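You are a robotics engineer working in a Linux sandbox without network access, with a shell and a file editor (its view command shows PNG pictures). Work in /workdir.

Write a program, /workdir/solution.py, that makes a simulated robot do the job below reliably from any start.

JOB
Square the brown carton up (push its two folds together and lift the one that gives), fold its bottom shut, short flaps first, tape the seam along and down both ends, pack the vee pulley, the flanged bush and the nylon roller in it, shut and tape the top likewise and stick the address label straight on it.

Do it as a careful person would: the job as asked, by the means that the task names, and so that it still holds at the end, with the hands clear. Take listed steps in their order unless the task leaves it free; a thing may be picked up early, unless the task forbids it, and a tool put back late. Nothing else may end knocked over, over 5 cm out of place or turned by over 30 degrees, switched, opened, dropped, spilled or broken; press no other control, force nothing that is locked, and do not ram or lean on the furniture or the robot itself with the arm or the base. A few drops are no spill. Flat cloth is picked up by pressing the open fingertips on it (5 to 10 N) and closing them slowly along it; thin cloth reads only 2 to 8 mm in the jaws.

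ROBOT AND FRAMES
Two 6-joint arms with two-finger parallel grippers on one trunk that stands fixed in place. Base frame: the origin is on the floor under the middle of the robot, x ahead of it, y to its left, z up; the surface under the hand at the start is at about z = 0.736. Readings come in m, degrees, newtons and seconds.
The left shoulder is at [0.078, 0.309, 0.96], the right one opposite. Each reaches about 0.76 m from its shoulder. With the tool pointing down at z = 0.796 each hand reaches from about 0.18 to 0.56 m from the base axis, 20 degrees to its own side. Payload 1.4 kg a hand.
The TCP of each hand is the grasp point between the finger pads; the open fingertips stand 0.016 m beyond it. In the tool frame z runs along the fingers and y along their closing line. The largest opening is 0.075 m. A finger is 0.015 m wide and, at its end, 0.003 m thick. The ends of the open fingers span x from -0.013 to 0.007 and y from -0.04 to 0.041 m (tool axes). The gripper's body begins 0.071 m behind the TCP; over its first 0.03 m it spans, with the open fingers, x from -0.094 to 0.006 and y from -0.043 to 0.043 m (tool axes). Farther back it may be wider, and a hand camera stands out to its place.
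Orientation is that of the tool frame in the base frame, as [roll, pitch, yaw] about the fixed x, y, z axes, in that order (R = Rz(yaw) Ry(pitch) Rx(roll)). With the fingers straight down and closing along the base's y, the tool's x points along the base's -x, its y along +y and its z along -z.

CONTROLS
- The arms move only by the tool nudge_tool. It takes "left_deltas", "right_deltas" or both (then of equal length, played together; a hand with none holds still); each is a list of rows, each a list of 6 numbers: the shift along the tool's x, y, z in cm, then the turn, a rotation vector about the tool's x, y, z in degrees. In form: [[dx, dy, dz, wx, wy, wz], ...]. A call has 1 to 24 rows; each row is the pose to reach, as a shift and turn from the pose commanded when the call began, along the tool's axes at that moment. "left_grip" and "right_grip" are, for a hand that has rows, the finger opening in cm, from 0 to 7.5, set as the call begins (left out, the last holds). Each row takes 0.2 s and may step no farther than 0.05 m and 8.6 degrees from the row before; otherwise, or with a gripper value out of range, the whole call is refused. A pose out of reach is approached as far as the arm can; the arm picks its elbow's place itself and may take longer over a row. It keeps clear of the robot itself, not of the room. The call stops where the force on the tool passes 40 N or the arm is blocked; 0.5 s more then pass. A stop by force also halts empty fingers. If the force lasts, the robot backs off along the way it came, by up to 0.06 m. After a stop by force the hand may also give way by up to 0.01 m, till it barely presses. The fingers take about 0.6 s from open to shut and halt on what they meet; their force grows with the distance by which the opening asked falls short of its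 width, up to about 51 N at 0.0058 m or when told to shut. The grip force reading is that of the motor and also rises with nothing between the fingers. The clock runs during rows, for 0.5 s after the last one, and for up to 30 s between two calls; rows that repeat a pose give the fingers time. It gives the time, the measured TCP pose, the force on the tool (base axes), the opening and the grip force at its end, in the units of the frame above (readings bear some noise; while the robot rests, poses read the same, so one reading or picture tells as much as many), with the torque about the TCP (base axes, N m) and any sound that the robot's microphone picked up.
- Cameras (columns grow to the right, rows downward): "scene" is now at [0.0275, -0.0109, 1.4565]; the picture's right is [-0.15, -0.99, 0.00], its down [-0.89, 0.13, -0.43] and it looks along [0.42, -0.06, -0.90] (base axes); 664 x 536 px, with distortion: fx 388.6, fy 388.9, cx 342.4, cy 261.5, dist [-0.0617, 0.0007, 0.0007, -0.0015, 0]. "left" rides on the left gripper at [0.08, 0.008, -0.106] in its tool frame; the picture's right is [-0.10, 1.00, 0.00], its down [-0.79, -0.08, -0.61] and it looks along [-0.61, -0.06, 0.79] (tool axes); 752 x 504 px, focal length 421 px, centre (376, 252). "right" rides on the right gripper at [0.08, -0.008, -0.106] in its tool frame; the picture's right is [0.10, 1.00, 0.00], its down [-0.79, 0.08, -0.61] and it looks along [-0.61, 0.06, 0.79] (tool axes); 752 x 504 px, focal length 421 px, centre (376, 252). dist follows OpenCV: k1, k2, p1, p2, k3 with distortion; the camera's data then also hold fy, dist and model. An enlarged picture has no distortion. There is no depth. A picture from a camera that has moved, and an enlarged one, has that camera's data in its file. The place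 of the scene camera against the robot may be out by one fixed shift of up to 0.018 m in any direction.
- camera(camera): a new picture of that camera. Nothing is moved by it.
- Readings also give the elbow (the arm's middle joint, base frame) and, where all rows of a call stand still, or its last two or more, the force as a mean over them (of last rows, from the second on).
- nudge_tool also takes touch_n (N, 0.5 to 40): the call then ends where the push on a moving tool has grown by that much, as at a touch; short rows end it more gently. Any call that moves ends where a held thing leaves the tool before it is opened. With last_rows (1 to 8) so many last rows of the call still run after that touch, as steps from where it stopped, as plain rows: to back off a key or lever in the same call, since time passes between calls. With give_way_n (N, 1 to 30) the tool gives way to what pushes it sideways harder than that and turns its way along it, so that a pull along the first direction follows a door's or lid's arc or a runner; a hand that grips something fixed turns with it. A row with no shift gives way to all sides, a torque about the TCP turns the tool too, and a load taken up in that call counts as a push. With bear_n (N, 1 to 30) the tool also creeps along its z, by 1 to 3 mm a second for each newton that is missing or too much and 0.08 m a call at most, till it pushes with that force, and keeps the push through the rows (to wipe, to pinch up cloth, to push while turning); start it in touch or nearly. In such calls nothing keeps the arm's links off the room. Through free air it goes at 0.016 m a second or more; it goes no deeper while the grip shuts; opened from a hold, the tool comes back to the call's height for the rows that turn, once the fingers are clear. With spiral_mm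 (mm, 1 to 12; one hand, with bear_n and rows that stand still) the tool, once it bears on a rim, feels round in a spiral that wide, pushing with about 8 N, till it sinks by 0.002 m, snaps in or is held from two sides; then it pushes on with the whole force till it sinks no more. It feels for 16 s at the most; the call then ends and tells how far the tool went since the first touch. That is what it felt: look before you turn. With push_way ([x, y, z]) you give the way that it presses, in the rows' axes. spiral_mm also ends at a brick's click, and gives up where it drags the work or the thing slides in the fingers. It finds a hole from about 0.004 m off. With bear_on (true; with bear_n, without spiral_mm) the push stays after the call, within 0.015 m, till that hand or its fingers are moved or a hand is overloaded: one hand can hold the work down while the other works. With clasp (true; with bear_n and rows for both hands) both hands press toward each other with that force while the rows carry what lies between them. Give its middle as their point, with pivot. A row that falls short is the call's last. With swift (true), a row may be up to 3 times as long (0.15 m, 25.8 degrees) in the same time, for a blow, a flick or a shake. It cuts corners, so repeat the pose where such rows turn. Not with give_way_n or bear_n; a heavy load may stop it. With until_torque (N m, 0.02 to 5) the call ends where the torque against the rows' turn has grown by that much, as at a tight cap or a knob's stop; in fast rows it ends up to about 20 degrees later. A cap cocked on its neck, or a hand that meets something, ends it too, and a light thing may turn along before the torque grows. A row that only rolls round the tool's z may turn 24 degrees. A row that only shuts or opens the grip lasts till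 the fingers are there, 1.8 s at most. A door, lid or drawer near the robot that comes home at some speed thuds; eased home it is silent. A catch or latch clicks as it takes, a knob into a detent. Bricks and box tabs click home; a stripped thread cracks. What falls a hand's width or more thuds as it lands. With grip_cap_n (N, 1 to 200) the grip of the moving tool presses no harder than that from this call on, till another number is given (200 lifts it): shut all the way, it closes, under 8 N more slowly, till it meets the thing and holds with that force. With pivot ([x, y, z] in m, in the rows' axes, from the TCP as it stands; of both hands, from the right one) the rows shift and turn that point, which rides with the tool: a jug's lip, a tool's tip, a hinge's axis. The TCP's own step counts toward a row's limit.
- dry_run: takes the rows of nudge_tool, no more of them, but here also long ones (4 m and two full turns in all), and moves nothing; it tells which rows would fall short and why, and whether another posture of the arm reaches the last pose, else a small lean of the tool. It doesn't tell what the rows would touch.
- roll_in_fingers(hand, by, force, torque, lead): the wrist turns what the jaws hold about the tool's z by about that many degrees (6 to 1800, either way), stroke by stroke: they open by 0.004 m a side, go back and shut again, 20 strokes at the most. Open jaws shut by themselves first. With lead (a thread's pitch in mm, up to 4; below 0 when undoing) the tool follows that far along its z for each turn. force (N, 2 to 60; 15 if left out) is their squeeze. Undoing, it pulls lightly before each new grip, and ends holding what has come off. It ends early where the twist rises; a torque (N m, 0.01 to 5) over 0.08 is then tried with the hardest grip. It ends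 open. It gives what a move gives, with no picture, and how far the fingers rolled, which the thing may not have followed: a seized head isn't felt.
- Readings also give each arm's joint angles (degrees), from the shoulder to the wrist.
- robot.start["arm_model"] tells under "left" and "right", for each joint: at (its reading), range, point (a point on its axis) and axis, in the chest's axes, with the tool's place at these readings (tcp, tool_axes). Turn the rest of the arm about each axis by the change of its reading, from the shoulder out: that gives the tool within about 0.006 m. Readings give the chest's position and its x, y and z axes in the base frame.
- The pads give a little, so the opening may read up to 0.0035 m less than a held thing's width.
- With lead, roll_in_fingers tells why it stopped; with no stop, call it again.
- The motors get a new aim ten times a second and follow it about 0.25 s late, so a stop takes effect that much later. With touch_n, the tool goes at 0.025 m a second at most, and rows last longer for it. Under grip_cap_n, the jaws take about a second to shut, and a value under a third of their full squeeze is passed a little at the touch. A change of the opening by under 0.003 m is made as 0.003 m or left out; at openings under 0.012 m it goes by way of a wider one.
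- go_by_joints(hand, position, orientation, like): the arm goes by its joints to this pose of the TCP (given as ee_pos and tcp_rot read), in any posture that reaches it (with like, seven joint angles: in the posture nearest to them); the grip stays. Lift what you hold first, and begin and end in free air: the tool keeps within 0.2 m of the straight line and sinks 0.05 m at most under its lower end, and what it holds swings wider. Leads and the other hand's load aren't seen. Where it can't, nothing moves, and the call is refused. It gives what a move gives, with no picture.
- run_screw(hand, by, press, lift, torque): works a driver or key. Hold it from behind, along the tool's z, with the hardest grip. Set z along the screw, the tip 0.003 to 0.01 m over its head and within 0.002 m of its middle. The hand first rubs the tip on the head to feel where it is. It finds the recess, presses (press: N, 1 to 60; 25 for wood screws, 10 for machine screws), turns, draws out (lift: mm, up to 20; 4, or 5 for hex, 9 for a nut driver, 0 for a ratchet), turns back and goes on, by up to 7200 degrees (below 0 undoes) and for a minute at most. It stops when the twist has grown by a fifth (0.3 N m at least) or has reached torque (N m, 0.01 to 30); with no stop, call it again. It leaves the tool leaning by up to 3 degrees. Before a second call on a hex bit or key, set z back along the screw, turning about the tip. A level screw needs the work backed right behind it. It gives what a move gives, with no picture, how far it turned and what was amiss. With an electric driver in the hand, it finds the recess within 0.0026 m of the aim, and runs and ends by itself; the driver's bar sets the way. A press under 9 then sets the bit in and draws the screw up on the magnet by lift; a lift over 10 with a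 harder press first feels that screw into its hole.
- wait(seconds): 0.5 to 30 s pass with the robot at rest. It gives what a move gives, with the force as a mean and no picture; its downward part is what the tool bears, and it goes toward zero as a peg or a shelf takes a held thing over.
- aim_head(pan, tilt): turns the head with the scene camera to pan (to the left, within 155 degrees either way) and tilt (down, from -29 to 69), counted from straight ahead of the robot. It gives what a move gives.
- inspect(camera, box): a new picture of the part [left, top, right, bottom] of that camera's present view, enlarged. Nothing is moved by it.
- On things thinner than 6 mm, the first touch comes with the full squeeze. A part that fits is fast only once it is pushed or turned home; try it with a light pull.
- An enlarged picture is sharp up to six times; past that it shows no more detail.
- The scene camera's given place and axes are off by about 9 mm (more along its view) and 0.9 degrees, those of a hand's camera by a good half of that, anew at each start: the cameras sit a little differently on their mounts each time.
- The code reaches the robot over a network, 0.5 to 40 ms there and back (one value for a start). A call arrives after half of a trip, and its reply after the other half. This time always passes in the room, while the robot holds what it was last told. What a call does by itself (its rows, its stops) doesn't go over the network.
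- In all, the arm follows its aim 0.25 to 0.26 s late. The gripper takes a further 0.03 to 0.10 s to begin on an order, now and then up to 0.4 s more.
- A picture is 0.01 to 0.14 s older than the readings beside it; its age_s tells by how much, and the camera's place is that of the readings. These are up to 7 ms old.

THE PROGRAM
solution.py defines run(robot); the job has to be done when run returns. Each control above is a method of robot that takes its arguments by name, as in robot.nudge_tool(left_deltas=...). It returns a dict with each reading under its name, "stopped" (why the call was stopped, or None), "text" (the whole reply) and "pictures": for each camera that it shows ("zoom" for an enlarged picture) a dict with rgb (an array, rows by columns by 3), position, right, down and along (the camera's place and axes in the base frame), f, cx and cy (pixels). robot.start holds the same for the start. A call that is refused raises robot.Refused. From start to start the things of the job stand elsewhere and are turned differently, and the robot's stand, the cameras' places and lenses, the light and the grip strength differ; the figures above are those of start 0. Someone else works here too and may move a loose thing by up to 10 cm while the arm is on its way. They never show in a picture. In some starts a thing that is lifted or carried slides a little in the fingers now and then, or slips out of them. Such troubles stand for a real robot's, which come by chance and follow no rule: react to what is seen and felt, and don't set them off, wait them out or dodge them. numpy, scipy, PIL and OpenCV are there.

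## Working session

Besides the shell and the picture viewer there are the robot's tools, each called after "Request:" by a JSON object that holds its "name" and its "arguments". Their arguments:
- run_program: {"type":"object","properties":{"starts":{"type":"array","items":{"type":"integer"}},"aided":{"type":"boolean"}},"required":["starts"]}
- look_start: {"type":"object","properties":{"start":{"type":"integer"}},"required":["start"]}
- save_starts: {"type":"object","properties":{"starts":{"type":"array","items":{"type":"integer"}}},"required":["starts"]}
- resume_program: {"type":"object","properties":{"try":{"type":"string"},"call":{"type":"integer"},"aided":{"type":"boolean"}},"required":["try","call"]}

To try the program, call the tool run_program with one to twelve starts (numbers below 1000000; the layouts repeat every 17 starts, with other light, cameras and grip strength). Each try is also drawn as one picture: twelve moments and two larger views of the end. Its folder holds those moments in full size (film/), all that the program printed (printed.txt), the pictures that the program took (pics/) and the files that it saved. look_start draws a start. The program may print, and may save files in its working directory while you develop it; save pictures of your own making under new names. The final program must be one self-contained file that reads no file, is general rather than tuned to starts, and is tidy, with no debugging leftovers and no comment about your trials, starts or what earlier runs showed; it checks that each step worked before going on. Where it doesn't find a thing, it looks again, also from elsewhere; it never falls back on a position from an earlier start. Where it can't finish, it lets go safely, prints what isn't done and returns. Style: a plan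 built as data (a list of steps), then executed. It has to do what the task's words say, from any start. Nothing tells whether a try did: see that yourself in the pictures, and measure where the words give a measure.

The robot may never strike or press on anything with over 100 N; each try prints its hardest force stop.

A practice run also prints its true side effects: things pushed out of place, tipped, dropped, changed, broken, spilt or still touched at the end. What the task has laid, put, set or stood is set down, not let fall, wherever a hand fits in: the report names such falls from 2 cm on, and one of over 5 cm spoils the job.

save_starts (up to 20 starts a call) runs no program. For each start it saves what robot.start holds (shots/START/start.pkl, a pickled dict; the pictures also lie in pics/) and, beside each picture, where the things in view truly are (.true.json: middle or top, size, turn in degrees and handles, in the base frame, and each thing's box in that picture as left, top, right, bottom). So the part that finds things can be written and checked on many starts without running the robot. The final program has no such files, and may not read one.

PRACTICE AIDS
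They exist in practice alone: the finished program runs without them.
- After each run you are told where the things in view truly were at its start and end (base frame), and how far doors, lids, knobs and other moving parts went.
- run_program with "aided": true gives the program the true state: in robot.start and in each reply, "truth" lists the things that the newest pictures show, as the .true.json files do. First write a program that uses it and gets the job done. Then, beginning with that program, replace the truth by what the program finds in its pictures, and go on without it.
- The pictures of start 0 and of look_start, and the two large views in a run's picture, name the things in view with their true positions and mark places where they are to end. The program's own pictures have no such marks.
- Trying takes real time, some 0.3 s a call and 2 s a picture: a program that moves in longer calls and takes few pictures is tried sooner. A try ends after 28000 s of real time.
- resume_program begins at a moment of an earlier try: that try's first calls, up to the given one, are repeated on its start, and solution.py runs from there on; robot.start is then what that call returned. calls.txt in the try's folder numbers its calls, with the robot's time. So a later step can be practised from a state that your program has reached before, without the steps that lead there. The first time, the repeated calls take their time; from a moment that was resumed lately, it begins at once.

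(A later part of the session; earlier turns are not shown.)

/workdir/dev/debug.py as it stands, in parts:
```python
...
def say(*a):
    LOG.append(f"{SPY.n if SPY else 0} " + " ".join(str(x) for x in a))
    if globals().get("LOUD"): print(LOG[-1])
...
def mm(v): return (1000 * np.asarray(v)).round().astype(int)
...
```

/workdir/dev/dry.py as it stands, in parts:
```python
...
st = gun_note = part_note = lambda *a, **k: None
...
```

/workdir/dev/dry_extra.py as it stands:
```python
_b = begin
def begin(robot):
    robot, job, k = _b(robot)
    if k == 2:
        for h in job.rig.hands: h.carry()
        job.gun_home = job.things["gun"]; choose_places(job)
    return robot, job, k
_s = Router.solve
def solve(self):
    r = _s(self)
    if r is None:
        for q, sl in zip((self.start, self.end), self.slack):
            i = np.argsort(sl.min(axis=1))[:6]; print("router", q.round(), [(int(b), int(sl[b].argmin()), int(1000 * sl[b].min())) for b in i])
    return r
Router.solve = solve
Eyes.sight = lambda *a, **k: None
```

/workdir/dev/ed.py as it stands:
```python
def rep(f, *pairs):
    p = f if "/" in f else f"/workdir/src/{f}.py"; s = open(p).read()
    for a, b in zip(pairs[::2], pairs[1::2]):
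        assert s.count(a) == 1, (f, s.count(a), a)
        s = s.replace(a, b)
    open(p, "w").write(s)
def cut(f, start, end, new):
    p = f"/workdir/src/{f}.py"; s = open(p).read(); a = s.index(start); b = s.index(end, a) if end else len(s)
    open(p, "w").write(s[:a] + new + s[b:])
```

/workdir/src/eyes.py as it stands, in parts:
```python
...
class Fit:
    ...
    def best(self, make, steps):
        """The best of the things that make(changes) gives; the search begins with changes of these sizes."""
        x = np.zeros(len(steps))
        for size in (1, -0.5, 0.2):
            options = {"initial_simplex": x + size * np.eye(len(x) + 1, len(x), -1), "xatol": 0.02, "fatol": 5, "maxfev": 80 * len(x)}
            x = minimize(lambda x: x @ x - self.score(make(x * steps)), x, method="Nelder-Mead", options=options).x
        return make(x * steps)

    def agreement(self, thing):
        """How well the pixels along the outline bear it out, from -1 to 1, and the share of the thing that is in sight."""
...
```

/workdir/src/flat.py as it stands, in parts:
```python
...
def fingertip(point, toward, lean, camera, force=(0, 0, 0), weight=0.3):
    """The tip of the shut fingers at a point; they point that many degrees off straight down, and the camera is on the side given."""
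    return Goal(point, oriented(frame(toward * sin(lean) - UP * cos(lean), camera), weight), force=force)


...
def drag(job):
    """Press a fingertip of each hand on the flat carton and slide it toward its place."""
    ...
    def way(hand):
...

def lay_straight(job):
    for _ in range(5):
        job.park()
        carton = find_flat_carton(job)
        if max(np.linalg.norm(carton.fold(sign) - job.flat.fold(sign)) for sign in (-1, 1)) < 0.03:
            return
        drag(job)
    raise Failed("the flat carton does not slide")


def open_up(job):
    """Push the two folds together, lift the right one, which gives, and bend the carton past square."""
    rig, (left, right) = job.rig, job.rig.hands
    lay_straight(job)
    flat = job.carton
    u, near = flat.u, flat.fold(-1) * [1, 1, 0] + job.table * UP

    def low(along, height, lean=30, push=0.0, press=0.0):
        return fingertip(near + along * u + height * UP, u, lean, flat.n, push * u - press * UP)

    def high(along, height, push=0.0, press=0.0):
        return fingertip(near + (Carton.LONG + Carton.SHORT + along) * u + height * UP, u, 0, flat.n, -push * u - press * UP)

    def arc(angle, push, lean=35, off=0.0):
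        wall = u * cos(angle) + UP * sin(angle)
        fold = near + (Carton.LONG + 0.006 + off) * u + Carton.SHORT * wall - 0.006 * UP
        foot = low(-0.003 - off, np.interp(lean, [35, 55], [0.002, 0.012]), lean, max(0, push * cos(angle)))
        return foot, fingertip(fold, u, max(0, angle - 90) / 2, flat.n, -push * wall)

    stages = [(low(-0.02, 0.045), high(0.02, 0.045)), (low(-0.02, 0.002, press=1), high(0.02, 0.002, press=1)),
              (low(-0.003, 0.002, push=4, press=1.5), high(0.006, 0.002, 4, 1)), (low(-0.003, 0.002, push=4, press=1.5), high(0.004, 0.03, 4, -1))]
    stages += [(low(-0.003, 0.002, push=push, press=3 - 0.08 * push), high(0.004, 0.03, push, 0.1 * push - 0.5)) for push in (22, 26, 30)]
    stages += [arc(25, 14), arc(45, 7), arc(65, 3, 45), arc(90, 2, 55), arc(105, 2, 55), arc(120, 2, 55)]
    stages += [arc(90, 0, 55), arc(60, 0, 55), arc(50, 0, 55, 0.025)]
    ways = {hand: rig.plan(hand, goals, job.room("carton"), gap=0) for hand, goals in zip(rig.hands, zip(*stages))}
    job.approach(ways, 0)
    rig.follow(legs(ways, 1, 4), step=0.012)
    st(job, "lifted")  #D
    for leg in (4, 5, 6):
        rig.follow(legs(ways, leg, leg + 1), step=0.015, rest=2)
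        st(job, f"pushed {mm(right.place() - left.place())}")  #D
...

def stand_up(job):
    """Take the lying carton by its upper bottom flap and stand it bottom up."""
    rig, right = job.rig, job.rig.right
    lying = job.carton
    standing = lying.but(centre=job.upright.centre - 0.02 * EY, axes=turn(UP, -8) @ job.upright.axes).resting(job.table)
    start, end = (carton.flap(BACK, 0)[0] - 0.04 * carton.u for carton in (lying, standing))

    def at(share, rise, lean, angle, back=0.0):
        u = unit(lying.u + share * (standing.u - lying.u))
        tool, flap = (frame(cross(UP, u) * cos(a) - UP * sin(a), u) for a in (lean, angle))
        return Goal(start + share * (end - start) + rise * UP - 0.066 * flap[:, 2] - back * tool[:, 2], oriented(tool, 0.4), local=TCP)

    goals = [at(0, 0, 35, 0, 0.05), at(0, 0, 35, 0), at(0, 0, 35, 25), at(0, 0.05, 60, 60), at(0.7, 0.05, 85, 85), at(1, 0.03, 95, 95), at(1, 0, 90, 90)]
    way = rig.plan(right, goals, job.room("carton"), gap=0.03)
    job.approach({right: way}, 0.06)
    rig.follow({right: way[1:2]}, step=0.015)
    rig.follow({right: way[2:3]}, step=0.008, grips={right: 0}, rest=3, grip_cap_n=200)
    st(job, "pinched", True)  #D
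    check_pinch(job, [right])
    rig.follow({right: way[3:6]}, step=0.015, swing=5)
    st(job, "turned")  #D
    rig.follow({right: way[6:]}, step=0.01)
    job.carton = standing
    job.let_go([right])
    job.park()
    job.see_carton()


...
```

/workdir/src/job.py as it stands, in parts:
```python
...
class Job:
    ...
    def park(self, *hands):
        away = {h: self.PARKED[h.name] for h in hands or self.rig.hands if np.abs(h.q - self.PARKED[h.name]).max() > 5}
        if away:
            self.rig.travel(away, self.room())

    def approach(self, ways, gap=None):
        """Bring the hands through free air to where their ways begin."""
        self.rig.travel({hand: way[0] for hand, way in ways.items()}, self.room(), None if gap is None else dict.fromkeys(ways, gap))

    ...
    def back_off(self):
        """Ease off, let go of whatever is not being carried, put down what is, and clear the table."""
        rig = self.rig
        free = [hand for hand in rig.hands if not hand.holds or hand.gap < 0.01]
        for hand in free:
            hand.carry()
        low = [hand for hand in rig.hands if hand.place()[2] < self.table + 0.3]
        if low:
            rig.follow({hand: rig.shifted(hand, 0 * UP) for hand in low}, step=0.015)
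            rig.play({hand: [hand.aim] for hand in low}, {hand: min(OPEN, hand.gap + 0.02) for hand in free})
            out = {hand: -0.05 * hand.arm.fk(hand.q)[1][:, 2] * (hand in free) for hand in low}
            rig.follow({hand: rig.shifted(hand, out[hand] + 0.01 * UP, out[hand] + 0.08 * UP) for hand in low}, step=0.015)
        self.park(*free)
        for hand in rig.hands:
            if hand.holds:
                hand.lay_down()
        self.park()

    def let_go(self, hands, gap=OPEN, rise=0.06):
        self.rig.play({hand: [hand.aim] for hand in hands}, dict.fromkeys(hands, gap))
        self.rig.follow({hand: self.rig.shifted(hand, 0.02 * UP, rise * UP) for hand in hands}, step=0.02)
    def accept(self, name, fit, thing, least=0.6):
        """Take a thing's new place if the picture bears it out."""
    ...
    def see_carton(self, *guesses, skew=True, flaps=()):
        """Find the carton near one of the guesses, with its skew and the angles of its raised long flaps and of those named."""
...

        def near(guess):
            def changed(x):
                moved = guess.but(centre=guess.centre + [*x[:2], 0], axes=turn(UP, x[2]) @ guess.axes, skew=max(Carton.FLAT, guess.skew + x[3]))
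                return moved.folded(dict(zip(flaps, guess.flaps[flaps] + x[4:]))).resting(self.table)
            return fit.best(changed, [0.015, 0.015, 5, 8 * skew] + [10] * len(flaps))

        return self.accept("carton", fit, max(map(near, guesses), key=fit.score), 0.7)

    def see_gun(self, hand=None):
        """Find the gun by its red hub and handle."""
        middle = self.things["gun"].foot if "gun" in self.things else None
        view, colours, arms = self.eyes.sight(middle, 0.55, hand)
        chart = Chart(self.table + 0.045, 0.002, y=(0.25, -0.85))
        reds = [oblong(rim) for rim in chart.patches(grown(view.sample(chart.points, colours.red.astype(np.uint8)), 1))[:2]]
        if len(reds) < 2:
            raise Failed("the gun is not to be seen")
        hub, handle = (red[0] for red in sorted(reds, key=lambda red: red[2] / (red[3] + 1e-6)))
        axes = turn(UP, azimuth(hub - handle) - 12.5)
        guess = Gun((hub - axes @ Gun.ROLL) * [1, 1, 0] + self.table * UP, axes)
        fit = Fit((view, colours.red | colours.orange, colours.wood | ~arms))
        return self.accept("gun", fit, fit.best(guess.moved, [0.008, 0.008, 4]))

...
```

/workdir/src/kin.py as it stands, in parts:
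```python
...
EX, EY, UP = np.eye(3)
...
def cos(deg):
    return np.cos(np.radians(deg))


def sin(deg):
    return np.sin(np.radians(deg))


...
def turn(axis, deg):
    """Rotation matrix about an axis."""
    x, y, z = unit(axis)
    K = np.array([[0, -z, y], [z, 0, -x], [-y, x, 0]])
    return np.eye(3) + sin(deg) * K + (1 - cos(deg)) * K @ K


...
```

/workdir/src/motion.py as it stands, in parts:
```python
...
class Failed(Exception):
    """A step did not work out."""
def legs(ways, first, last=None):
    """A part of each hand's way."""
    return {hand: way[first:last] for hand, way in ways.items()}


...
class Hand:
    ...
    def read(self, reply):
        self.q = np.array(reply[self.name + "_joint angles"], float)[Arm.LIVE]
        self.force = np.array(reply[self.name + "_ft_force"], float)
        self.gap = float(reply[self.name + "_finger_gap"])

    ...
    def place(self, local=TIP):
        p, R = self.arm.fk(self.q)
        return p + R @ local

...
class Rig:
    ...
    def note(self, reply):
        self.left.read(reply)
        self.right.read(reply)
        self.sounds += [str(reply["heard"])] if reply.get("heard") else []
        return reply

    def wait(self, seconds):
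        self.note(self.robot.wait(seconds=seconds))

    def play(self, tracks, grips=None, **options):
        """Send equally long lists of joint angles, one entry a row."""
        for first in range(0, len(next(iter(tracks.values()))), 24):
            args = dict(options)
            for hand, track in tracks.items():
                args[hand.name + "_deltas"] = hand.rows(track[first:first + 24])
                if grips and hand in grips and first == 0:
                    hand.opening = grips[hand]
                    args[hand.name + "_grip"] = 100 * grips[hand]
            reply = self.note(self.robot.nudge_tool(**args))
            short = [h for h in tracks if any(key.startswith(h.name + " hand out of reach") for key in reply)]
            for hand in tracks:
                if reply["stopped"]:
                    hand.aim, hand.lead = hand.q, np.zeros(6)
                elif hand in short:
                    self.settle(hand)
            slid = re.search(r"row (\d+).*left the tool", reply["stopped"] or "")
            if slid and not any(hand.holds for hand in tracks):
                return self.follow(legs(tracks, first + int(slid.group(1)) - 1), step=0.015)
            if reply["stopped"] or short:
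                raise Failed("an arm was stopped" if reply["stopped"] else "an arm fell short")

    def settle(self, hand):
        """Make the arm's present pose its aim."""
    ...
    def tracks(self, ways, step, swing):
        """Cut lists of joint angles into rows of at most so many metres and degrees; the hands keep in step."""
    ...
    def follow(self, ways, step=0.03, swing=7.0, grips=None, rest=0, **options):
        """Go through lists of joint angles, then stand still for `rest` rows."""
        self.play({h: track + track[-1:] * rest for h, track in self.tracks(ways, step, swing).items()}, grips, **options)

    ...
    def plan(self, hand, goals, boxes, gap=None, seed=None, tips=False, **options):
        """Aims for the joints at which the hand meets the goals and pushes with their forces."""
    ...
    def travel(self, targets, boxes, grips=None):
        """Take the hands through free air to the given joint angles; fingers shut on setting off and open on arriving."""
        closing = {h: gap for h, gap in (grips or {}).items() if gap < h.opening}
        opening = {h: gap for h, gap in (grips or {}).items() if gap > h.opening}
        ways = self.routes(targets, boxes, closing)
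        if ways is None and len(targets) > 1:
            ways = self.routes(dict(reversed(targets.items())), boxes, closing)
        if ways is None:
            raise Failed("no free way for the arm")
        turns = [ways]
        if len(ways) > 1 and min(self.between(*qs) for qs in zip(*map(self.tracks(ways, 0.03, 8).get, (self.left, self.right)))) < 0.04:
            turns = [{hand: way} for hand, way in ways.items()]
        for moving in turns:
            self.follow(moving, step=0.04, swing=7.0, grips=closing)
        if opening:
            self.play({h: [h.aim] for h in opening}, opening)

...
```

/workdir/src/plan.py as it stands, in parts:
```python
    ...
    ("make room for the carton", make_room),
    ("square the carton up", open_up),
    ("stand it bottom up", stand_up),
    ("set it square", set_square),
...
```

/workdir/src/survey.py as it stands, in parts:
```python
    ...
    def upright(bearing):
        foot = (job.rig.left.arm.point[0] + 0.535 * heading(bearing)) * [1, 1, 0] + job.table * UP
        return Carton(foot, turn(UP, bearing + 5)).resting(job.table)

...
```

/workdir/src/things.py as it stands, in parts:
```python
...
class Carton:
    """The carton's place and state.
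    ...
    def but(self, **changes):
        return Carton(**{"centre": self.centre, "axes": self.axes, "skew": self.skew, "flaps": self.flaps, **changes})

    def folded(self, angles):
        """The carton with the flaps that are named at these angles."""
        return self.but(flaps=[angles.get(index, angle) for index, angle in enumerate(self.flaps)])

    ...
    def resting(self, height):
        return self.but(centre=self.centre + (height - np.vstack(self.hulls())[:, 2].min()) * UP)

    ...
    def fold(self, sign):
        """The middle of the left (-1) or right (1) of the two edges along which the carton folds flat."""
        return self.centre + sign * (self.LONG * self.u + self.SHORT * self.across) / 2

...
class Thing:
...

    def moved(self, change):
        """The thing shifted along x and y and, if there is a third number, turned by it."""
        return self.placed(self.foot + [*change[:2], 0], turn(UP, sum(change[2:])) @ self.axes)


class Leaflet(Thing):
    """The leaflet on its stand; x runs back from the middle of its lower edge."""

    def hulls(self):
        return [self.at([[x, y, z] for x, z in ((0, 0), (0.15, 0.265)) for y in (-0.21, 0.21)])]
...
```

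```bash
cd /workdir && cat src/cam.py && sed -n 1,95p src/eyes.py && cat runs/064_*/say.txt | grep "see carton" | awk '{print $4}' | sort | uniq -c | tr '\n' ' '
```

```text
# ---------------------------------------------------------------- pictures


class View:
    """A picture with its camera's data."""

    def __init__(self, picture):
        self.rgb = np.asarray(picture["rgb"])
        self.place = np.array(picture["position"], float)
        self.axes = Rot.from_matrix(np.column_stack([picture[key] for key in ("right", "down", "along")])).as_matrix()
        self.K = np.array([[picture["f"], 0, picture["cx"]], [0, picture.get("fy", picture["f"]), picture["cy"]], [0, 0, 1.0]])
        self.dist = np.array(picture.get("dist", np.zeros(5)), float)

    def posed(self, place, axes):
        view = copy.copy(self)
        view.place, view.axes = place, axes
        return view

    def pixel(self, points):
        c = (np.asarray(points, float) - self.place) @ self.axes
        depth = np.maximum(c[..., 2], 0.002)
        x, y = c[..., 0] / depth, c[..., 1] / depth
        if self.dist.any():
            k1, k2, p1, p2, k3 = self.dist
            r2 = np.minimum(x * x + y * y, 3.0)
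            k = 1 + r2 * (k1 + r2 * (k2 + r2 * k3)) + (r2 < 3) * 2 * (p1 * y + p2 * x)
            x, y = x * k + p2 * r2, y * k + p1 * r2
        return np.stack([self.K[0, 0] * x + self.K[0, 2], self.K[1, 1] * y + self.K[1, 2]], axis=-1)

    def ray(self, pixels):
        pixels = np.asarray(pixels, float)
        xy = cv2.undistortPoints(pixels.reshape(-1, 1, 2), self.K, self.dist).reshape(-1, 2)
        return (np.column_stack([xy, np.ones(len(xy))]) @ self.axes.T).reshape(pixels.shape[:-1] + (3,))

    def at_height(self, pixels, z):
        way = self.ray(pixels)
        return self.place + way * ((z - self.place[2]) / way[..., 2:])

    def sample(self, points, image=None):
        """What the picture, or an image made from it, shows at a grid of points; zero outside it."""
        at = np.clip(self.pixel(points), -10, 1e4).astype(np.float32)
        return cv2.remap(self.rgb if image is None else image, at[..., 0], at[..., 1], cv2.INTER_LINEAR)

    def outline(self, hulls):
        """A mask of what these convex bodies cover."""
        mask = np.zeros(self.rgb.shape[:2], np.uint8)
        for hull in hulls:
            cv2.fillConvexPoly(mask, cv2.convexHull(np.round(16 * np.clip(self.pixel(hull), -3000, 3000)).astype(np.int32)), 1, shift=4)
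        return mask

    def behind(self, balls):
        """A mask of what these balls hide."""
        hulls = []
        for centre, _, _, radius in balls:
            if (centre - self.place) @ self.axes[:, 2] > radius + 0.005:
                hulls.append(centre + radius * RING @ frame(centre - self.place, self.axes[:, 0]).T)
        return self.outline(hulls) > 0


class Chart:
    """A level grid of points, to see pictures from above."""

    def __init__(self, height, step=0.00125, x=(0.95, 0.15), y=(0.4, -0.85)):
        self.step, self.corner = step, np.array([x[0], y[0], height])
        self.points = self.point(np.dstack(np.meshgrid(np.arange((y[0] - y[1]) / step), np.arange((x[0] - x[1]) / step))))

    def point(self, pixels):
        return self.corner - self.step * np.asarray(pixels, float) @ [EY, EX]

    def patches(self, mask):
        return [self.point(rim[:, 0]) for rim in rims(mask)]


def oblong(points):
    """Middle, heading, length and width of the least rectangle round level points."""
    middle, sides, angle = cv2.minAreaRect(1000 * points[:, :2].astype(np.float32))
    return np.r_[np.divide(middle, 1000), points[0, 2]], angle + 90 * (sides[0] < sides[1]), max(sides) / 1000, min(sides) / 1000


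def blur(image, sigma):
    return cv2.GaussianBlur(image.astype(np.float32), (0, 0), sigma)


def grown(mask, pixels):
    """The mask widened by so many pixels, or narrowed if below zero."""
    disc = cv2.getStructuringElement(cv2.MORPH_ELLIPSE, (2 * abs(pixels) + 1,) * 2)
    return (cv2.dilate if pixels > 0 else cv2.erode)(mask.astype(np.uint8), disc) > 0


def rims(mask):
    """The outlines of a mask's patches, the largest first."""
    return sorted(cv2.findContours(mask.astype(np.uint8), cv2.RETR_EXTERNAL, cv2.CHAIN_APPROX_NONE)[0], key=cv2.contourArea, reverse=True)


def solid(mask):
    """The mask with its slits and holes filled."""
    return cv2.drawContours(np.zeros(mask.shape, np.uint8), rims(grown(grown(mask, 4), -4)), -1, 1, cv2.FILLED) > 0


def roundness(light, radius):
    """For each pixel, the share of the circle round it that runs along an edge."""
    down, right = np.gradient(blur(light, 1))
    edges = (right + 1j * down) ** 2 / (right ** 2 + down ** 2 + 0.015 ** 2)
    return sum((np.roll(edges, (-round(radius * y), -round(radius * x)), (0, 1)) * (x - 1j * y) ** 2).real for x, y, _ in RING) / len(RING)


def tones(rgb, sigma=1.0):
    """Logarithms of brightness, of red against green and of green against blue."""
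    red, green, blue = np.log(blur(rgb, sigma) + 4).transpose(2, 0, 1)
    return np.dstack([green, red - green, green - blue])


class Colours:
    """What each pixel of a picture looks like, judged against the tones of the table's wood."""

    def __init__(self, rgb, wood):
        self.light, red, yellow = (tones(rgb) - wood).transpose(2, 0, 1)
        self.warmth = red + yellow
        self.wood = (np.abs(self.light) < 0.7) & (np.abs(red) < 0.05) & (yellow > -0.05) & (yellow < 0.09)
        self.grey = self.warmth < -0.09
        self.red = red - yellow > 0.3
        self.brown = (red > 0.075) & (self.warmth > 0.16) & ~self.red
        self.orange = (self.warmth > 0.42) & ~self.red
        self.white = self.grey & (self.light > 0.1)
# ---------------------------------------------------------------- the cameras


def grain(rgb, wood):
    """The fine pattern of the wood in a picture from above, and where there is wood."""
    mask = grown(grown(Colours(rgb, wood).wood, 1), -6).astype(np.float32)
    light = np.log(rgb.sum(axis=2) + 12.0) * mask
    fine, coarse = (blur(light, sigma) / (blur(mask, sigma) + 1e-6) for sigma in (0.9, 4))
    return np.clip(fine - coarse, -0.06, 0.06) * mask, mask


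def match_grain(seen, known, reach, half=18):
    """Pairs of pixels at which two pictures from above show the same piece of wood."""
    (pattern, mask), pairs, edge = seen, [], half + reach
    other, wood = (np.pad(part, edge) for part in known)
    other += (1 - wood) * np.random.default_rng(0).normal(0, 0.012, wood.shape)
    for row, col in half + half * np.argwhere(cv2.blur(mask, (2 * half,) * 2)[half:-half:half, half:-half:half] > 0.8):
        piece = pattern[row - half:row + half, col - half:col + half]
        score = cv2.matchTemplate(other[row:row + 2 * edge, col:col + 2 * edge], piece, cv2.TM_CCOEFF_NORMED)
        _, best, _, (x, y) = cv2.minMaxLoc(score)
        if best > 0.55 and 0 < x < 2 * reach and 0 < y < 2 * reach:
            fine = [(a - c) / (2 * (a - 2 * b + c) - 1e-9) for a, b, c in (score[y, x - 1:x + 2], score[y - 1:y + 2, x])]
            pairs.append([col, row, col + x - reach + fine[0], row + y - reach + fine[1]])
    pairs = np.array(pairs).reshape(-1, 2, 2).transpose(1, 0, 2)
    if pairs.shape[1] < 12:
        return pairs[:, :0]
    agree = cv2.findHomography(pairs[0].copy(), pairs[1].copy(), cv2.RANSAC, 1.5)[1].ravel() > 0
    return pairs[:, agree & (agree.sum() >= 12)]


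def tie_points(view, wood, chart, known):
    """Pixels of a hand's picture and the points of the chart that they show; none if the wood is not recognised."""
    def shifted(x):
        return view.posed(view.place + 0.02 * x[:3], tilted(4 * x[3:]) @ view.axes)

    guess, soft = view, blur(view.rgb, 0.8)
    for reach in (50, 8, 4):
        seen, same = match_grain(grain(guess.sample(chart.points, soft), wood), known, reach)
        pixels, points = guess.pixel(chart.point(seen)), chart.point(same)
        if not len(pixels):
            break
        guess = shifted(least_squares(lambda x: np.r_[(shifted(x).pixel(points) - pixels).ravel(), x], np.zeros(6), loss="soft_l1").x)
    return pixels[::1 + len(pixels) // 40], points[::1 + len(pixels) // 40]


class Eyes:
    """The three cameras, with what is known of their true places and colours."""

    HEAD = {"pan": -15, "tilt": 55}
    FINGERTIPS = np.array([[0.004, -0.0395, 0.016], [0.004, 0.0395, 0.016]])

    def __init__(self, rig):
        self.rig, self.robot = rig, rig.robot
        self.shift, self.swing, self.mounts, self.wood, self.whole = np.zeros(3), np.eye(3), {}, {}, None
        for hand in rig.hands:
            (p, R), view = hand.arm.fk(hand.q), self.picture(hand.name)
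            self.mounts[hand] = R.T @ (view.place - p), R.T @ view.axes

    def picture(self, camera):
        return View(self.robot.camera(camera=camera)["pictures"][camera])

    def aim(self, table):
        """Turn the head to the table and learn the colour of the wood."""
        self.rig.note(self.robot.aim_head(**self.HEAD))
        self.rig.wait(0.5)
        self.whole = self.picture("scene")
        self.wood[None] = np.median(tones(self.whole.sample(Chart(table, 0.003, (0.7, 0.35), (0.28, -0.75)).points)), axis=(0, 1))

    def look(self, middle=None, size=None):
        """A picture from the head, of everything or of so many metres round a point."""
        if middle is None:
            view = self.picture("scene")
        else:
            whole, extent = self.corrected(self.whole), np.array(self.whole.rgb.shape[1::-1])
            half = extent / 2 * min(1, size * whole.K[0, 0] / ((middle - whole.place) @ whole.axes[:, 2]) / extent[0])
            at = np.clip(whole.pixel(middle), half, extent - half)
            view = View(self.robot.inspect(camera="scene", box=[int(n) for n in np.r_[at - half, at + half]])["pictures"]["zoom"])
        return self.corrected(view)

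    def corrected(self, view):
        return view.posed(view.place + self.shift, self.swing @ view.axes)

    def mounted(self, view, hand, q):
        (p, R), (place, axes) = hand.arm.fk(q), self.mounts[hand]
        return view.posed(p + R @ place, R @ axes)

    def sight(self, middle=None, size=None, hand=None):
        """A picture from the head or from a hand, its colours, and where the arms may hide something."""
        self.rig.wait(0.5)
        view = self.mounted(self.picture(hand.name), hand, hand.q) if hand else self.look(middle, size)
        arms = [b for h in self.rig.hands for b in h.balls(room=0.005 if h is hand else 0.015)]
        return view, Colours(view.rgb, self.wood[hand]), view.behind(arms)

    def fingertips(self, hand, views):
        """Where the hand's camera shows the two open fingertips: as the tops of what is dark in most pictures."""
      1 a=0.85       3 a=0.92       2 a=0.93       2 a=0.94      11 a=0.95      11 a=0.96       8 a=0.97       7 a=0.98       5 a=0.99 
```

```bash
cd /workdir && sed -n 135,170p src/eyes.py && sed -n '/^class Goal/,$p' src/kin.py
```

```text
        return chart.corner[2] + 0.007 * best[6]


class Fit:
    """Moves a thing's outline onto the pixels that look like it and off those that do not."""

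    def __init__(self, *evidence):
        self.evidence = [(view, like.astype(np.uint8), (unlike & ~like).astype(np.uint8)) for view, like, unlike in evidence]

    def score(self, thing):
        hulls, total = thing.hulls(), 0
        for view, like, unlike in self.evidence:
            mask = view.outline(hulls)
            total += cv2.countNonZero(mask & like) - cv2.countNonZero(mask & unlike)
        return total

    def best(self, make, steps):
        """The best of the things that make(changes) gives; the search begins with changes of these sizes."""
        x = np.zeros(len(steps))
        for size in (1, -0.5, 0.2):
            options = {"initial_simplex": x + size * np.eye(len(x) + 1, len(x), -1), "xatol": 0.02, "fatol": 5, "maxfev": 80 * len(x)}
            x = minimize(lambda x: x @ x - self.score(make(x * steps)), x, method="Nelder-Mead", options=options).x
        return make(x * steps)

    def agreement(self, thing):
        """How well the pixels along the outline bear it out, from -1 to 1, and the share of the thing that is in sight."""
        right, wrong, shown = 0, 0, 0.0
        for view, like, unlike in self.evidence:
            mask = view.outline(thing.hulls()) > 0
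            inner, outer = grown(mask, -2) & ~grown(mask, -8), grown(mask, 8) & ~grown(mask, 2)
            right += int(like[inner].sum() + unlike[outer].sum())
            wrong += int(unlike[inner].sum() + like[outer].sum())
            shown = max(shown, like[mask].sum() / (mask.sum() + 1))
        return (right - wrong) / (right + wrong + 1), shown
class Goal:
    """A wish for one moment of a motion.

    The tool's point `local` is to lie at `point`. Each entry of `along` and
    `across` is (tool vector, room vector, weight in mm a degree): the two are
    to be parallel, or square to each other. `avoid` lists boxes to keep off.
    """

    def __init__(self, point=None, along=(), across=(), avoid=(), local=TIP, weight=3.0, fixed=None, force=(0, 0, 0)):
        self.point, self.along, self.across, self.avoid = point, list(along), list(across), list(avoid)
        self.local, self.weight, self.fixed, self.force = np.asarray(local, float), weight, fixed, np.asarray(force, float)


def oriented(R, weight):
    """Entries of Goal.along that ask for the tool axes R."""
    return [(axis, R @ axis, weight * 0.7) for axis in np.eye(3)]


class Planner:
    """Finds joint angles for a list of goals by least squares."""

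    MARGIN = 0.008
    JOINT_ROOM = np.array([6, 6, 8, 7, 9, 5])

    def __init__(self, arm, shape, goals, boxes, smooth=0.03, margin=MARGIN):
        self.arm, self.shape, self.goals, self.smooth, self.margin = arm, shape, goals, smooth, margin
        self.obstacles = [Obstacles(list(boxes) + goal.avoid) for goal in goals]

    def terms(self, q, goal, obstacles):
        """Misses (mm) at one goal, and how they change with each joint (per degree)."""
        chain = p, R, points, axes, _ = self.arm.chain(q)
        mm, misses, rows = np.radians(1000), [], []
        if goal.fixed is not None:
            return 20 * (q - goal.fixed), 20 * np.eye(6)
        if goal.point is not None:
            at = p + R @ goal.local
            misses.append(1000 * goal.weight * (at - goal.point))
            rows.append(mm * goal.weight * cross(axes, at - points).T)
        for own, way, weight in goal.along:
            misses.append(np.degrees(weight) * (R @ own - way))
            rows.append(weight * cross(axes, R @ own).T)
        for own, way, weight in goal.across:
            misses.append([np.degrees(weight) * (R @ own) @ way])
            rows.append([weight * cross(axes, R @ own) @ way])
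        centres = self.arm.cover(chain, self.shape)
        dist, away = obstacles.distance(centres)
        depth = self.shape[2] + self.margin - dist
        hit = depth > 0
        if hit.any():
            moves = np.einsum("bji,bi->bj", cross(axes, centres[hit, None] - points), away[hit])
            misses.append(1500 * depth[hit])
            rows.append(-1.5 * mm * moves * (np.arange(6) <= self.shape[0][hit, None]))
        beyond = q - np.clip(q, self.arm.range[:, 0] + self.JOINT_ROOM, self.arm.range[:, 1] - self.JOINT_ROOM)
        return np.concatenate(misses + [4 * beyond]), np.vstack(rows + [4 * np.diag(beyond != 0)])

    def system(self, Q, which):
        n = len(Q)
        D = np.kron(np.diff(np.eye(n), axis=0), np.eye(6)) * self.smooth
        H = D.T @ D
        g = H @ Q.ravel()
        cost = g @ Q.ravel()
        for i, k in enumerate(which):
            r, J = self.terms(Q[i], self.goals[k], self.obstacles[k])
            H[6 * i:6 * i + 6, 6 * i:6 * i + 6] += J.T @ J
            g[6 * i:6 * i + 6] += J.T @ r
            cost += r @ r
        return cost, H, g

    def refine(self, Q, which=None, rounds=60):
        which = range(len(Q)) if which is None else which
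        Q, damping = np.array(Q, float), 0.3
        cost, H, g = self.system(Q, which)
        for _ in range(rounds):
            step = np.linalg.solve(H + damping * np.eye(len(g)), -g).reshape(Q.shape)
            trial = np.clip(Q + step, self.arm.range[:, 0] + 2, self.arm.range[:, 1] - 2)
            got = self.system(trial, which)
            if got[0] < cost:
                done = cost - got[0] < 1e-4 * cost + 1e-3 and damping < 0.01
                Q, (cost, H, g), damping = trial, got, damping / 4
                if done:
                    break
            else:
                damping = damping * 6 + 1e-4
                if damping > 1e4:
                    break
        return Q, cost

    def solve(self, seed=None):
        """Best joint angles for all goals, from the seed or else from several postures that face the middle goal."""
        n = len(self.goals)
        if seed is None:
            first = n // 2
            facing = azimuth(self.goals[first].point - self.arm.point[0]) * self.arm.axis[0][2]
            seeds = [[facing, 20, 110, 10, 90, roll] for roll in (0, 80, -80)]
        else:
            first, seeds = 0, [seed]
        tried, best = [], None
        for q in seeds:
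            Q = np.zeros((n, 6))
            Q[first] = self.refine([q], [first])[0][0]
            if any(np.abs(Q[first] - other).max() < 5 for other in tried):
                continue
            tried.append(Q[first].copy())
            for k in list(range(first + 1, n)) + list(range(first - 1, -1, -1)):
                Q[k] = self.refine([Q[k - 1 if k > first else k + 1]], [k], 15)[0][0]
            got = self.refine(Q)
            if best is None or got[1] < best[1]:
                best = got
        return best

    def faults(self, Q):
        """The worst miss of a goal's point and the deepest reach into an obstacle (m)."""
        miss, depth = 0.0, -1.0
        for q, goal, obstacles in zip(Q, self.goals, self.obstacles):
            if goal.fixed is None:
                chain = self.arm.chain(q)
                depth = max(depth, (self.shape[2] - obstacles.distance(self.arm.cover(chain, self.shape))[0]).max())
                if goal.point is not None:
                    miss = max(miss, np.linalg.norm(chain[0] + chain[1] @ goal.local - goal.point))
        return miss, depth
```

```bash
cd /workdir && cat > /tmp/e.py <<'E'
exec(open("/workdir/dev/ed.py").read())
rep("motion", '''            args = dict(options)
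            for hand, track in tracks.items():
''', '''            args, told = dict(options), {hand: (hand.aim, hand.lead, hand.opening) for hand in tracks}
            for hand, track in tracks.items():
''', '''            reply = self.note(self.robot.nudge_tool(**args))
''', '''            try:
                reply = self.note(self.robot.nudge_tool(**args))
            except self.robot.Refused:
                for hand in tracks:
                    hand.aim, hand.lead, hand.opening = told[hand]
                raise
''', '''        if opening:
            self.play(''', '''        for hand in targets:
            if np.abs(hand.q - hand.aim).max() > 6:
                self.settle(hand)
                raise Failed("an arm has not arrived")
        if opening:
            self.play(''')
rep("job", '''        low = [hand for hand in rig.hands if hand.place()[2] < self.table + 0.3]''', '''        low = [hand for hand in rig.hands if hand.place()[2] < self.table + 0.27]''',
'''                hand.lay_down()
        self.park()
''', '''                hand.lay_down()
        self.park()
        for hand in rig.hands:
            rig.settle(hand)
''')
cut("job", "        def near(guess):\n", "    def see_gun", '''        def near(guess):
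            def changed(x):
                moved = guess.moved(x[:3]).but(skew=max(Carton.FLAT, guess.skew + x[3]))
                return moved.folded(dict(zip(flaps, guess.flaps[flaps] + x[4:]))).resting(self.table)
            return fit.best(changed, [0.015, 0.015, 5, 8 * skew] + [10] * len(flaps))

        found = max(map(near, guesses), key=fit.score)
        if fit.agreement(found)[0] < 0.88:
            shifts = np.linspace(-0.1, 0.1, 7)
            strewn = [guess.moved([x, y, yaw]) for guess in guesses for x in shifts for y in shifts for yaw in range(-30, 31, 15)]
            found = max([found, *map(near, sorted(strewn, key=fit.score)[-4:])], key=fit.score)
        return self.accept("carton", fit, found, 0.75)

''')
rep("things", '''    def folded(self, angles):''', '''    def moved(self, change):
        """The carton shifted along x and y and turned about the upright."""
        return self.but(centre=self.centre + [*change[:2], 0], axes=turn(UP, change[2]) @ self.axes)

    def skewed(self, skew):
        """The carton at another skew, with its front wall where it is."""
        return self.but(centre=self.centre + self.fold(-1) - self.but(skew=skew).fold(-1), skew=skew)

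    def folded(self, angles):''')
cut("flat", "def lay_straight", "def stand_up", '''def lay_straight(job):
    for _ in range(5):
        job.park()
        carton = job.see_carton(skew=False)
        if max(np.linalg.norm(carton.fold(sign) - job.flat.fold(sign)) for sign in (-1, 1)) < 0.03:
            return
        drag(job)
    raise Failed("the flat carton does not slide")


def fold_goals(job, skew, off, rises, leans, push=0.0, presses=(0, 0)):
    """Both fingertips beside the lying carton's folds, as these lie at that skew. The push runs along the walls that are below."""
    lying = job.carton
    near, wall = lying.fold(-1) * [1, 1, 0] + job.table * UP, lying.u * cos(skew) + UP * sin(skew)
    points = near - off * lying.u, near + (Carton.LONG + off) * lying.u + Carton.SHORT * wall
    forces = max(0, push * cos(skew)) * lying.u, -push * wall
    return [fingertip(point + rise * UP, lying.u, lean, lying.n, force - press * UP, 0.6)
            for point, rise, lean, force, press in zip(points, rises, leans, forces, presses)]


def fold_ways(job, stages, from_here=False):
    room, goals = job.room("carton", sunk=0.01), zip(*(fold_goals(job, *stage) for stage in stages))
    return {hand: job.rig.plan(hand, its, room, gap=0, seed=hand.q if from_here else None) for hand, its in zip(job.rig.hands, goals)}


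def push_folds(job, height):
    """Feel for the table, meet the right fold so high above it, push both folds together and lift the right one."""
    rig, leans = job.rig, (30, -30)

    def heights():
        return np.array([hand.place()[2] - job.table for hand in rig.hands])

    ways = fold_ways(job, [(0, 0.02, (0.045, 0.045), leans), (0, 0.02, (-0.002, -0.002), leans, 0, (2, 2))])
    job.approach(ways, 0)
    rig.follow(legs(ways, 1), step=0.012)
    rises = wanted = heights() + [0, height]
    say("touch", mm(heights()))  #D
    for off in (0.02, 0.014, 0.009, 0.005, 0.002):
        rig.follow(fold_ways(job, [(0, off, rises, leans)], True), step=0.012)
        rises = rises + 0.7 * (wanted - heights())
    stages = (0, 1.5, 0), (0, 4, 0), (8, 4, 1), (8, 14, 1.7), (8, 24, 2.2), (25, 14, 1), (45, 7, 1), (60, 4, 1), (40, 4, 1), (20, 4, 1), (15, 0, 0)
    pushes = fold_ways(job, [(skew, 0.002, rises, leans, push, (press, 0)) for skew, push, press in stages], True)
    rig.follow(legs(pushes, 0, 2), step=0.006)
    say("seated", mm(heights() - wanted), mm(np.linalg.norm(rig.left.place() - rig.right.place())))  #D
    rig.follow(legs(pushes, 2, 4), step=0.012, rest=2)
    st(job, f"14 N {mm(heights() - wanted)}")  #D
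    rig.follow(legs(pushes, 4, 5), step=0.012, rest=2)
    st(job, f"24 N {mm(heights() - wanted)}")  #D
    rig.follow(legs(pushes, 5, 8), step=0.012, rest=10)
    st(job, f"60 {mm(np.linalg.norm(rig.left.place() - rig.right.place()))}")  #D
    gave = np.linalg.norm(rig.right.place() - rig.left.place()) < Carton.LONG + Carton.SHORT - 0.012
    rig.follow({hand: way[8:] if gave else way[[8, 9, 1]] for hand, way in pushes.items()}, step=0.012)
    rig.follow(fold_ways(job, [(15 * gave, 0.025, rises + up, leans) for up in (0.005, 0.05)], True), step=0.012)
    job.carton = job.carton.skewed(25 if gave else Carton.FLAT)
    job.park()


def open_up(job):
    for height in HEIGHTS:
        if job.see_carton(*(job.carton.skewed(skew) for skew in (Carton.FLAT, 25))).skew > 12:
            return
        job.carton = job.carton.skewed(Carton.FLAT)
        lay_straight(job)
        push_folds(job, height)
    if job.see_carton().skew < 12:
        raise Failed("the fold does not give")


HEIGHTS = (0.008, 0.0105, 0.0055)


def bend_open(job):
    """Push the half open carton's folds on until it is past square, so that it stays open."""
    rig, start = job.rig, job.carton.skew

    def at(skew, push=0.0, off=0.006, up=0.0):
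        foot, lean = np.interp(skew, [45, 90], [0.002, 0.012]), np.interp(skew, [45, 90], [35, 55])
        return skew, off, (foot + up, up - 0.012), (lean, max(0, skew - 90) / 2), push

    stages = [at(start, 0, 0.025, 0.045), at(start, 0, 0.025), at(start, 3)]
    stages += [at(skew, np.interp(skew, [45, 90], [6, 2])) for skew in np.linspace(start, 120, 6)[1:]]
    ways = fold_ways(job, stages + [at(90), at(60), at(50, 0, 0.03), at(50, 0, 0.035, 0.04)])
    job.approach(ways, 0)
    rig.follow(legs(ways, 1, len(stages)), step=0.012)
    st(job, "over", True)  #D
    rig.wait(10)
    rig.follow(legs(ways, len(stages)), step=0.012)
    job.carton = job.carton.skewed(55)
    job.park()
    if job.see_carton(job.carton, job.carton.skewed(start)).skew < 40:
        raise Failed("the carton does not stay open")


''')
rep("plan", '''    ("square the carton up", open_up),
''', '''    ("push the carton's folds together and lift one", open_up),
    ("bend the carton open", bend_open),
''')
E
python3 /tmp/e.py; python3 dev/build.py 64_0:3 UNTIL=7; python3 dev/dry.py 64_0:3 | cut -c1-900
```

```text
resume 064_start0 call 126
router [-25. -10. 100.  60.  90.   0.] [(39, 1, 127), (28, 1, 175), (40, 1, 187), (0, 1, 207), (1, 1, 208), (29, 1, 209)]
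router [ 24.  42. 117. -49.  35.  -5.] [(28, 28, 2), (29, 28, 4), (1, 12, 27), (0, 12, 31), (3, 12, 32), (30, 29, 33)]
router [-25. -10. 100.  60.  90.   0.] [(39, 1, 127), (28, 1, 175), (40, 1, 187), (0, 1, 207), (1, 1, 208), (29, 1, 209)]
router [ 24.  42. 117. -49.  35.  -5.] [(28, 28, 2), (29, 28, 4), (1, 12, 27), (0, 12, 31), (3, 12, 32), (30, 29, 33)]
router [-50. -10. 100.  60.  90.   0.] [(39, 1, 128), (28, 1, 169), (40, 1, 188), (1, 1, 196), (0, 1, 196), (3, 1, 200)]
router [ 54.   8. 134.  52. 142. 113.] [(18, 6, -6), (10, 6, 0), (28, 1, 4), (12, 6, 11), (6, 6, 15), (21, 7, 16)]
router [-25. -10. 100.  60.  90.   0.] [(39, 1, 127), (28, 1, 175), (40, 1, 187), (0, 1, 207), (1, 1, 208), (29, 1, 209)]
router [ 24.  42. 117. -49.  35.  -5.] [(28, 28, 2), (29, 28, 4), (1, 12, 27), (0, 12, 31), (3, 12, 32), (30, 29, 33)]
router [-25. -10. 100.  60.  90.   0.] [(39, 1, 127), (28, 1, 175), (40, 1, 187), (0, 1, 207), (1, 1, 208), (29, 1, 209)]
router [ 24.  42. 117. -49.  35.  -5.] [(28, 28, 2), (29, 28, 4), (1, 12, 27), (0, 12, 31), (3, 12, 32), (30, 29, 33)]
router [-25. -10. 100.  60.  90.   0.] [(39, 1, 127), (28, 1, 175), (40, 1, 187), (0, 1, 207), (1, 1, 208), (29, 1, 209)]
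router [ 24.  42. 117. -49.  35.  -5.] [(28, 28, 2), (29, 28, 4), (1, 12, 27), (0, 12, 31), (3, 12, 32), (30, 29, 33)]
router [-25. -10. 100.  60.  90.   0.] [(39, 1, 127), (28, 1, 175), (40, 1, 187), (0, 1, 207), (1, 1, 208), (29, 1, 209)]
router [ 24.  42. 117. -49.  35.  -5.] [(28, 28, 2), (29, 28, 4), (1, 12, 27), (0, 12, 31), (3, 12, 32), (30, 29, 33)]
router [-50. -10. 100.  60.  90.   0.] [(39, 1, 128), (28, 1, 169), (40, 1, 188), (1, 1, 196), (0, 1, 196), (3, 1, 200)]
router [ 54.   8. 134.  52. 142. 113.] [(18, 6, -6), (10, 6, 0), (28, 1, 4), (12, 6, 11), (6, 6, 15), (21, 7, 16)]
router [-25. -10. 100.  60.  90.   0.] [(39, 1, 127), (28, 1, 175), (40, 1, 187), (0, 1, 207), (1, 1, 208), (29, 1, 209)]
router [ 24.  42. 117. -49.  35.  -5.] [(28, 28, 2), (29, 28, 4), (1, 12, 27), (0, 12, 31), (3, 12, 32), (30, 29, 33)]
router [-25. -10. 100.  60.  90.   0.] [(39, 1, 127), (28, 1, 175), (40, 1, 187), (0, 1, 207), (1, 1, 208), (29, 1, 209)]
router [ 24.  42. 117. -49.  35.  -5.] [(28, 28, 2), (29, 28, 4), (1, 12, 27), (0, 12, 31), (3, 12, 32), (30, 29, 33)]
router [-25. -10. 100.  60.  90.   0.] [(39, 1, 127), (28, 1, 175), (40, 1, 187), (0, 1, 207), (1, 1, 208), (29, 1, 209)]
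router [ 24.  42. 117. -49.  35.  -5.] [(28, 28, 2), (29, 28, 4), (1, 12, 27), (0, 12, 31), (3, 12, 32), (30, 29, 33)]
router [-25. -10. 100.  60.  90.   0.] [(39, 1, 127), (28, 1, 175), (40, 1, 187), (0, 1, 207), (1, 1, 208), (29, 1, 209)]
router [ 24.  42. 117. -49.  35.  -5.] [(28, 28, 2), (29, 28, 4), (1, 12, 27), (0, 12, 31), (3, 12, 32), (30, 29, 33)]
router [-50. -10. 100.  60.  90.   0.] [(39, 1, 128), (28, 1, 169), (40, 1, 188), (1, 1, 196), (0, 1, 196), (3, 1, 200)]
router [ 54.   8. 134.  52. 142. 113.] [(18, 6, -6), (10, 6, 0), (28, 1, 4), (12, 6, 11), (6, 6, 15), (21, 7, 16)]
router [-25. -10. 100.  60.  90.   0.] [(39, 1, 127), (28, 1, 175), (40, 1, 187), (0, 1, 207), (1, 1, 208), (29, 1, 209)]
router [ 24.  42. 117. -49.  35.  -5.] [(28, 28, 2), (29, 28, 4), (1, 12, 27), (0, 12, 31), (3, 12, 32), (30, 29, 33)]
router [-25. -10. 100.  60.  90.   0.] [(39, 1, 127), (28, 1, 175), (40, 1, 187), (0, 1, 207), (1, 1, 208), (29, 1, 209)]
router [ 24.  42. 117. -49.  35.  -5.] [(28, 28, 2), (29, 28, 4), (1, 12, 27), (0, 12, 31), (3, 12, 32), (30, 29, 33)]
Could not turn the carton over: no free way for the arm.
64_0:3 sim 394 cpu 13 #3 | touch [-10  -8] | seated [11  6] 324 | #4 | plan left in fold_ways: miss 0 depth -7 off 13 | #5 | plan right in stand_up: miss 0 depth -8 off 14 | #6 | plan left in pinch_shorts: miss 0 depth -104 off 17 | #7 | #8 | ARMS CLOSE 20 ['let_go', 'fold_shorts', 'attempt'] | #9 | plan right in hold_shorts: miss 0 depth -110 off 19 | #10 | #11 | plan left in hold_aside: miss 0 depth -8 off 15 | plan right in show: miss 1 depth -28 off 16 | #12 | plan right in tip_over: miss 0 depth -7 off 40 | FAILED no free way for the arm <- turn_over tip_over approach travel | plan right in tip_over: miss 0 depth -7 off 40 | FAILED no free way for the arm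 <- turn_over tip_over approach travel | plan right in tip_over: miss 0 depth -7 off 40 | FAILED no free way for the arm <- turn_over tip_over approach travel
```

```bash
cd /workdir && grep -n "router" src/kin.py | cut -c1-250; sed -i 's/print("router"/say("router"/' src/kin.py; python3 dev/build.py 64_0:3 UNTIL=7
```

```text
resume 064_start0 call 126
```

Request:
{"name": "resume_program", "arguments": {"try": "064_start0", "call": 126, "aided": true}}

```text
start 0: the program ran to its end; ended at 339 s after 64 calls; force stops 0; side effects: none; picture: runs/067_start0/film.png
truly, at the start (base frame, m): brown carton middle [0.361, -0.171, 0.738], turned -105.0 degrees; vee pulley middle [0.318, 0.02, 0.75], turned -1.0 degrees; brown carton inside top [0.32, -0.159, 0.814], turned -105.0 degrees; flanged bush middle [0.392, 0.043, 0.751], turned -118.0 degrees; nylon roller middle [0.286, 0.132, 0.752], turned 162.0 degrees; address label middle [0.454, 0.148, 0.811], turned -85.0 degrees; brown carton left bottom flap middle [0.289, -0.12, 0.744], turned to 0.0 degrees (shut 90.0, open 0.0); brown carton front bottom flap middle [0.278, -0.148, 0.738], turned to 0.0 degrees (shut 90.0, open 0.0); brown carton left wall middle [0.369, -0.142, 0.744], turned to 2.0 degrees (shut 90.0, open 0.0); top nut middle [0.36, 0.481, 0.743], turned 87.0 degrees; brown carton back bottom flap middle [0.238, -0.292, 0.747], turned to 0.0 degrees (shut 90.0, open 0.0); brown carton back wall middle [0.321, -0.315, 0.747], turned to 178.0 degrees (shut 90.0, open 0.0); die spring middle [0.463, 0.437, 0.761], turned -93.0 degrees; brown carton left top flap middle [0.448, -0.164, 0.744], turned to 0.0 degrees (shut 90.0, open 0.0); brown carton front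 top flap middle [0.444, -0.194, 0.738], turned to 0.0 degrees (shut 90.0, open 0.0); brown carton back top flap middle [0.404, -0.338, 0.747], turned to 0.0 degrees (shut 90.0, open 0.0)
truly, at the end (base frame, m): brown carton middle [0.314, -0.18, 0.86], turned -50.0 degrees; brown carton inside top [0.374, -0.131, 0.902], turned -50.0 degrees; flanged bush middle [0.437, 0.271, 0.751], turned -114.0 degrees; nylon roller middle [0.286, 0.132, 0.752], turned 162.0 degrees; address label middle [0.454, 0.148, 0.811], turned -85.0 degrees; die spring middle [0.463, 0.437, 0.761], turned -93.0 degrees; red tape gun middle [0.387, -0.553, 0.765], turned 0.0 degrees; headed punch middle [0.556, 0.497, 0.773], turned -93.0 degrees; brown carton front bottom flap middle [0.314, -0.181, 0.946], turned to -0.8 degrees (shut 90.0, open 0.0); punch block middle [0.557, 0.522, 0.75], turned -93.0 degrees; brown carton right bottom flap middle [0.439, -0.211, 0.942], turned to 0.1 degrees (shut 90.0, open 0.0); label feeder middle [0.487, 0.151, 0.773], turned -85.0 degrees; brown carton right wall middle [0.44, -0.211, 0.86], turned to 92.6 degrees (shut 90.0, open 0.0)
truly, parts that move: brown carton left bottom flap turns from 90 (shut) to 0 (open) degrees: 0 at the start, -5.5 to 3.8 on the way, -1.4 at the end; brown carton front bottom flap turns from 90 (shut) to 0 (open) degrees: 0 at the start, -0.8 to 0.6 on the way, -0.8 at the end; brown carton left wall turns from 90 (shut) to 0 (open) degrees: 2 at the start, 2 to 135 on the way, 92.6 at the end; brown carton back bottom flap turns from 90 (shut) to 0 (open) degrees: 0 at the start, -16.9 to 0.6 on the way, -5.4 at the end; brown carton back wall turns from 90 (shut) to 0 (open) degrees: 178 at the start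, 45 to 178 on the way, 87.4 at the end; brown carton left top flap turns from 90 (shut) to 0 (open) degrees: 0 at the start, -3 to 6.5 on the way, -1.2 at the end; brown carton front top flap turns from 90 (shut) to 0 (open) degrees: 0 at the start, 0 to 3.5 on the way, 0.9 at the end; brown carton back top flap turns from 90 (shut) to 0 (open) degrees: 0 at the start, -0.5 to 6.1 on the way, 1.1 at the end
```

```bash
cd /workdir && cut -c1-200 runs/067*/say.txt
```

```text
126 == 3 push the carton's folds together and lift one t=174
128 see carton a=0.93 s=0.98 [ 0.351 -0.239  0.74 ] az=-105 nz=90 th=2 [0 0 0 0] err [10  4 -2] 1.1 th 0 fl [0 0 0 0]
131 see carton a=0.93 s=0.98 [ 0.351 -0.239  0.74 ] az=-105 nz=90 th=2 [0 0 0 0] err [10  4 -2] 1.1 th 0 fl [0 0 0 0]
137 see carton a=0.95 s=0.99 [ 0.43  -0.202  0.74 ] az=-91 nz=90 th=2 [0 0 0 0] err [10  6 -2] 1.2 th 0 fl [0 0 0 0]
139 touch [ 1 -1]
145 seated [1 1] 363
146 14 N [ 2 19] [ 0.42  -0.207  0.751] az=-93 nz=90 th=9 [0 0 0 0] gaps 0 0 lag [57 23  4] [-58  22   9]
147 24 N [ 4 19] [ 0.42  -0.206  0.751] az=-93 nz=90 th=9 [0 0 0 0] gaps 0 0 lag [95 52 14] [-94  38  17]
148 60 324 [ 0.423 -0.176  0.802] az=-92 nz=90 th=55 [0 0 0 0] gaps 0 0 lag [ 8 -5  2] [-13   6   1]
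154 see carton a=0.91 s=0.98 [ 0.43  -0.198  0.763] az=-92 nz=90 th=20 [0 0 0 0] err [ 9  5 -2] 0.9 th 0 fl [0 0 0 0]
154 == 4 bend the carton open t=228
157 over [ 0.425 -0.102  0.81 ] az=-94 nz=91 th=114 [1 0 0 0] gaps 0 0 lag [10  1  4] [-15  -9  -5]
162 see carton a=0.97 s=0.90 [ 0.431 -0.16   0.806] az=-92 nz=90 th=65 [0 0 0 0] err [ 8  6 -1] 0.7 th 1 fl [-1  0  0  0]
162 == 5 stand it bottom up t=262
162 plan right in stand_up: miss 0 depth -21 off 14
166 pinched [ 0.409 -0.137  0.811] az=-94 nz=74 th=35 [  1   0 -17   0] gaps 0 3 lag [ 1 -1 -1] [ 0 -2  1]
167 turned [ 0.409 -0.106  0.875] az=-56 nz=18 th=49 [ 1  0 -6  0] gaps 0 3 lag [ 1 -1 -1] [ 4 -5  0]
174 see carton a=0.94 s=0.87 [ 0.44  -0.079  0.857] az=-61 nz=0 th=58 [-24   0  -4   0] err [10  6 -3] 1.4 th -0 fl [-24   0   1   0]
174 == 6 set it square t=287
174 plan left in pinch_shorts: miss 0 depth -104 off 29
179 pinched [ 0.429 -0.088  0.86 ] az=-59 nz=0 th=69 [ 1  1 -5  4] gaps 4 5 lag [3 4 0] [-3  1 -1]
179 plan left in carry: miss 0 depth -108 off 18
180 over [ 0.374 -0.128  0.871] az=-81 nz=3 th=135 [-1  3 -5 -6] gaps 2 3 lag [4 3 5] [0 0 2]
188 see carton a=0.92 s=0.91 [ 0.381 -0.123  0.857] az=-50 nz=0 th=92 [ 0  0 -5  0] err [ 9  6 -3] 1.1 th -1 fl [0 0 1 1]
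188 == 7 lay the tape gun ready t=336
```

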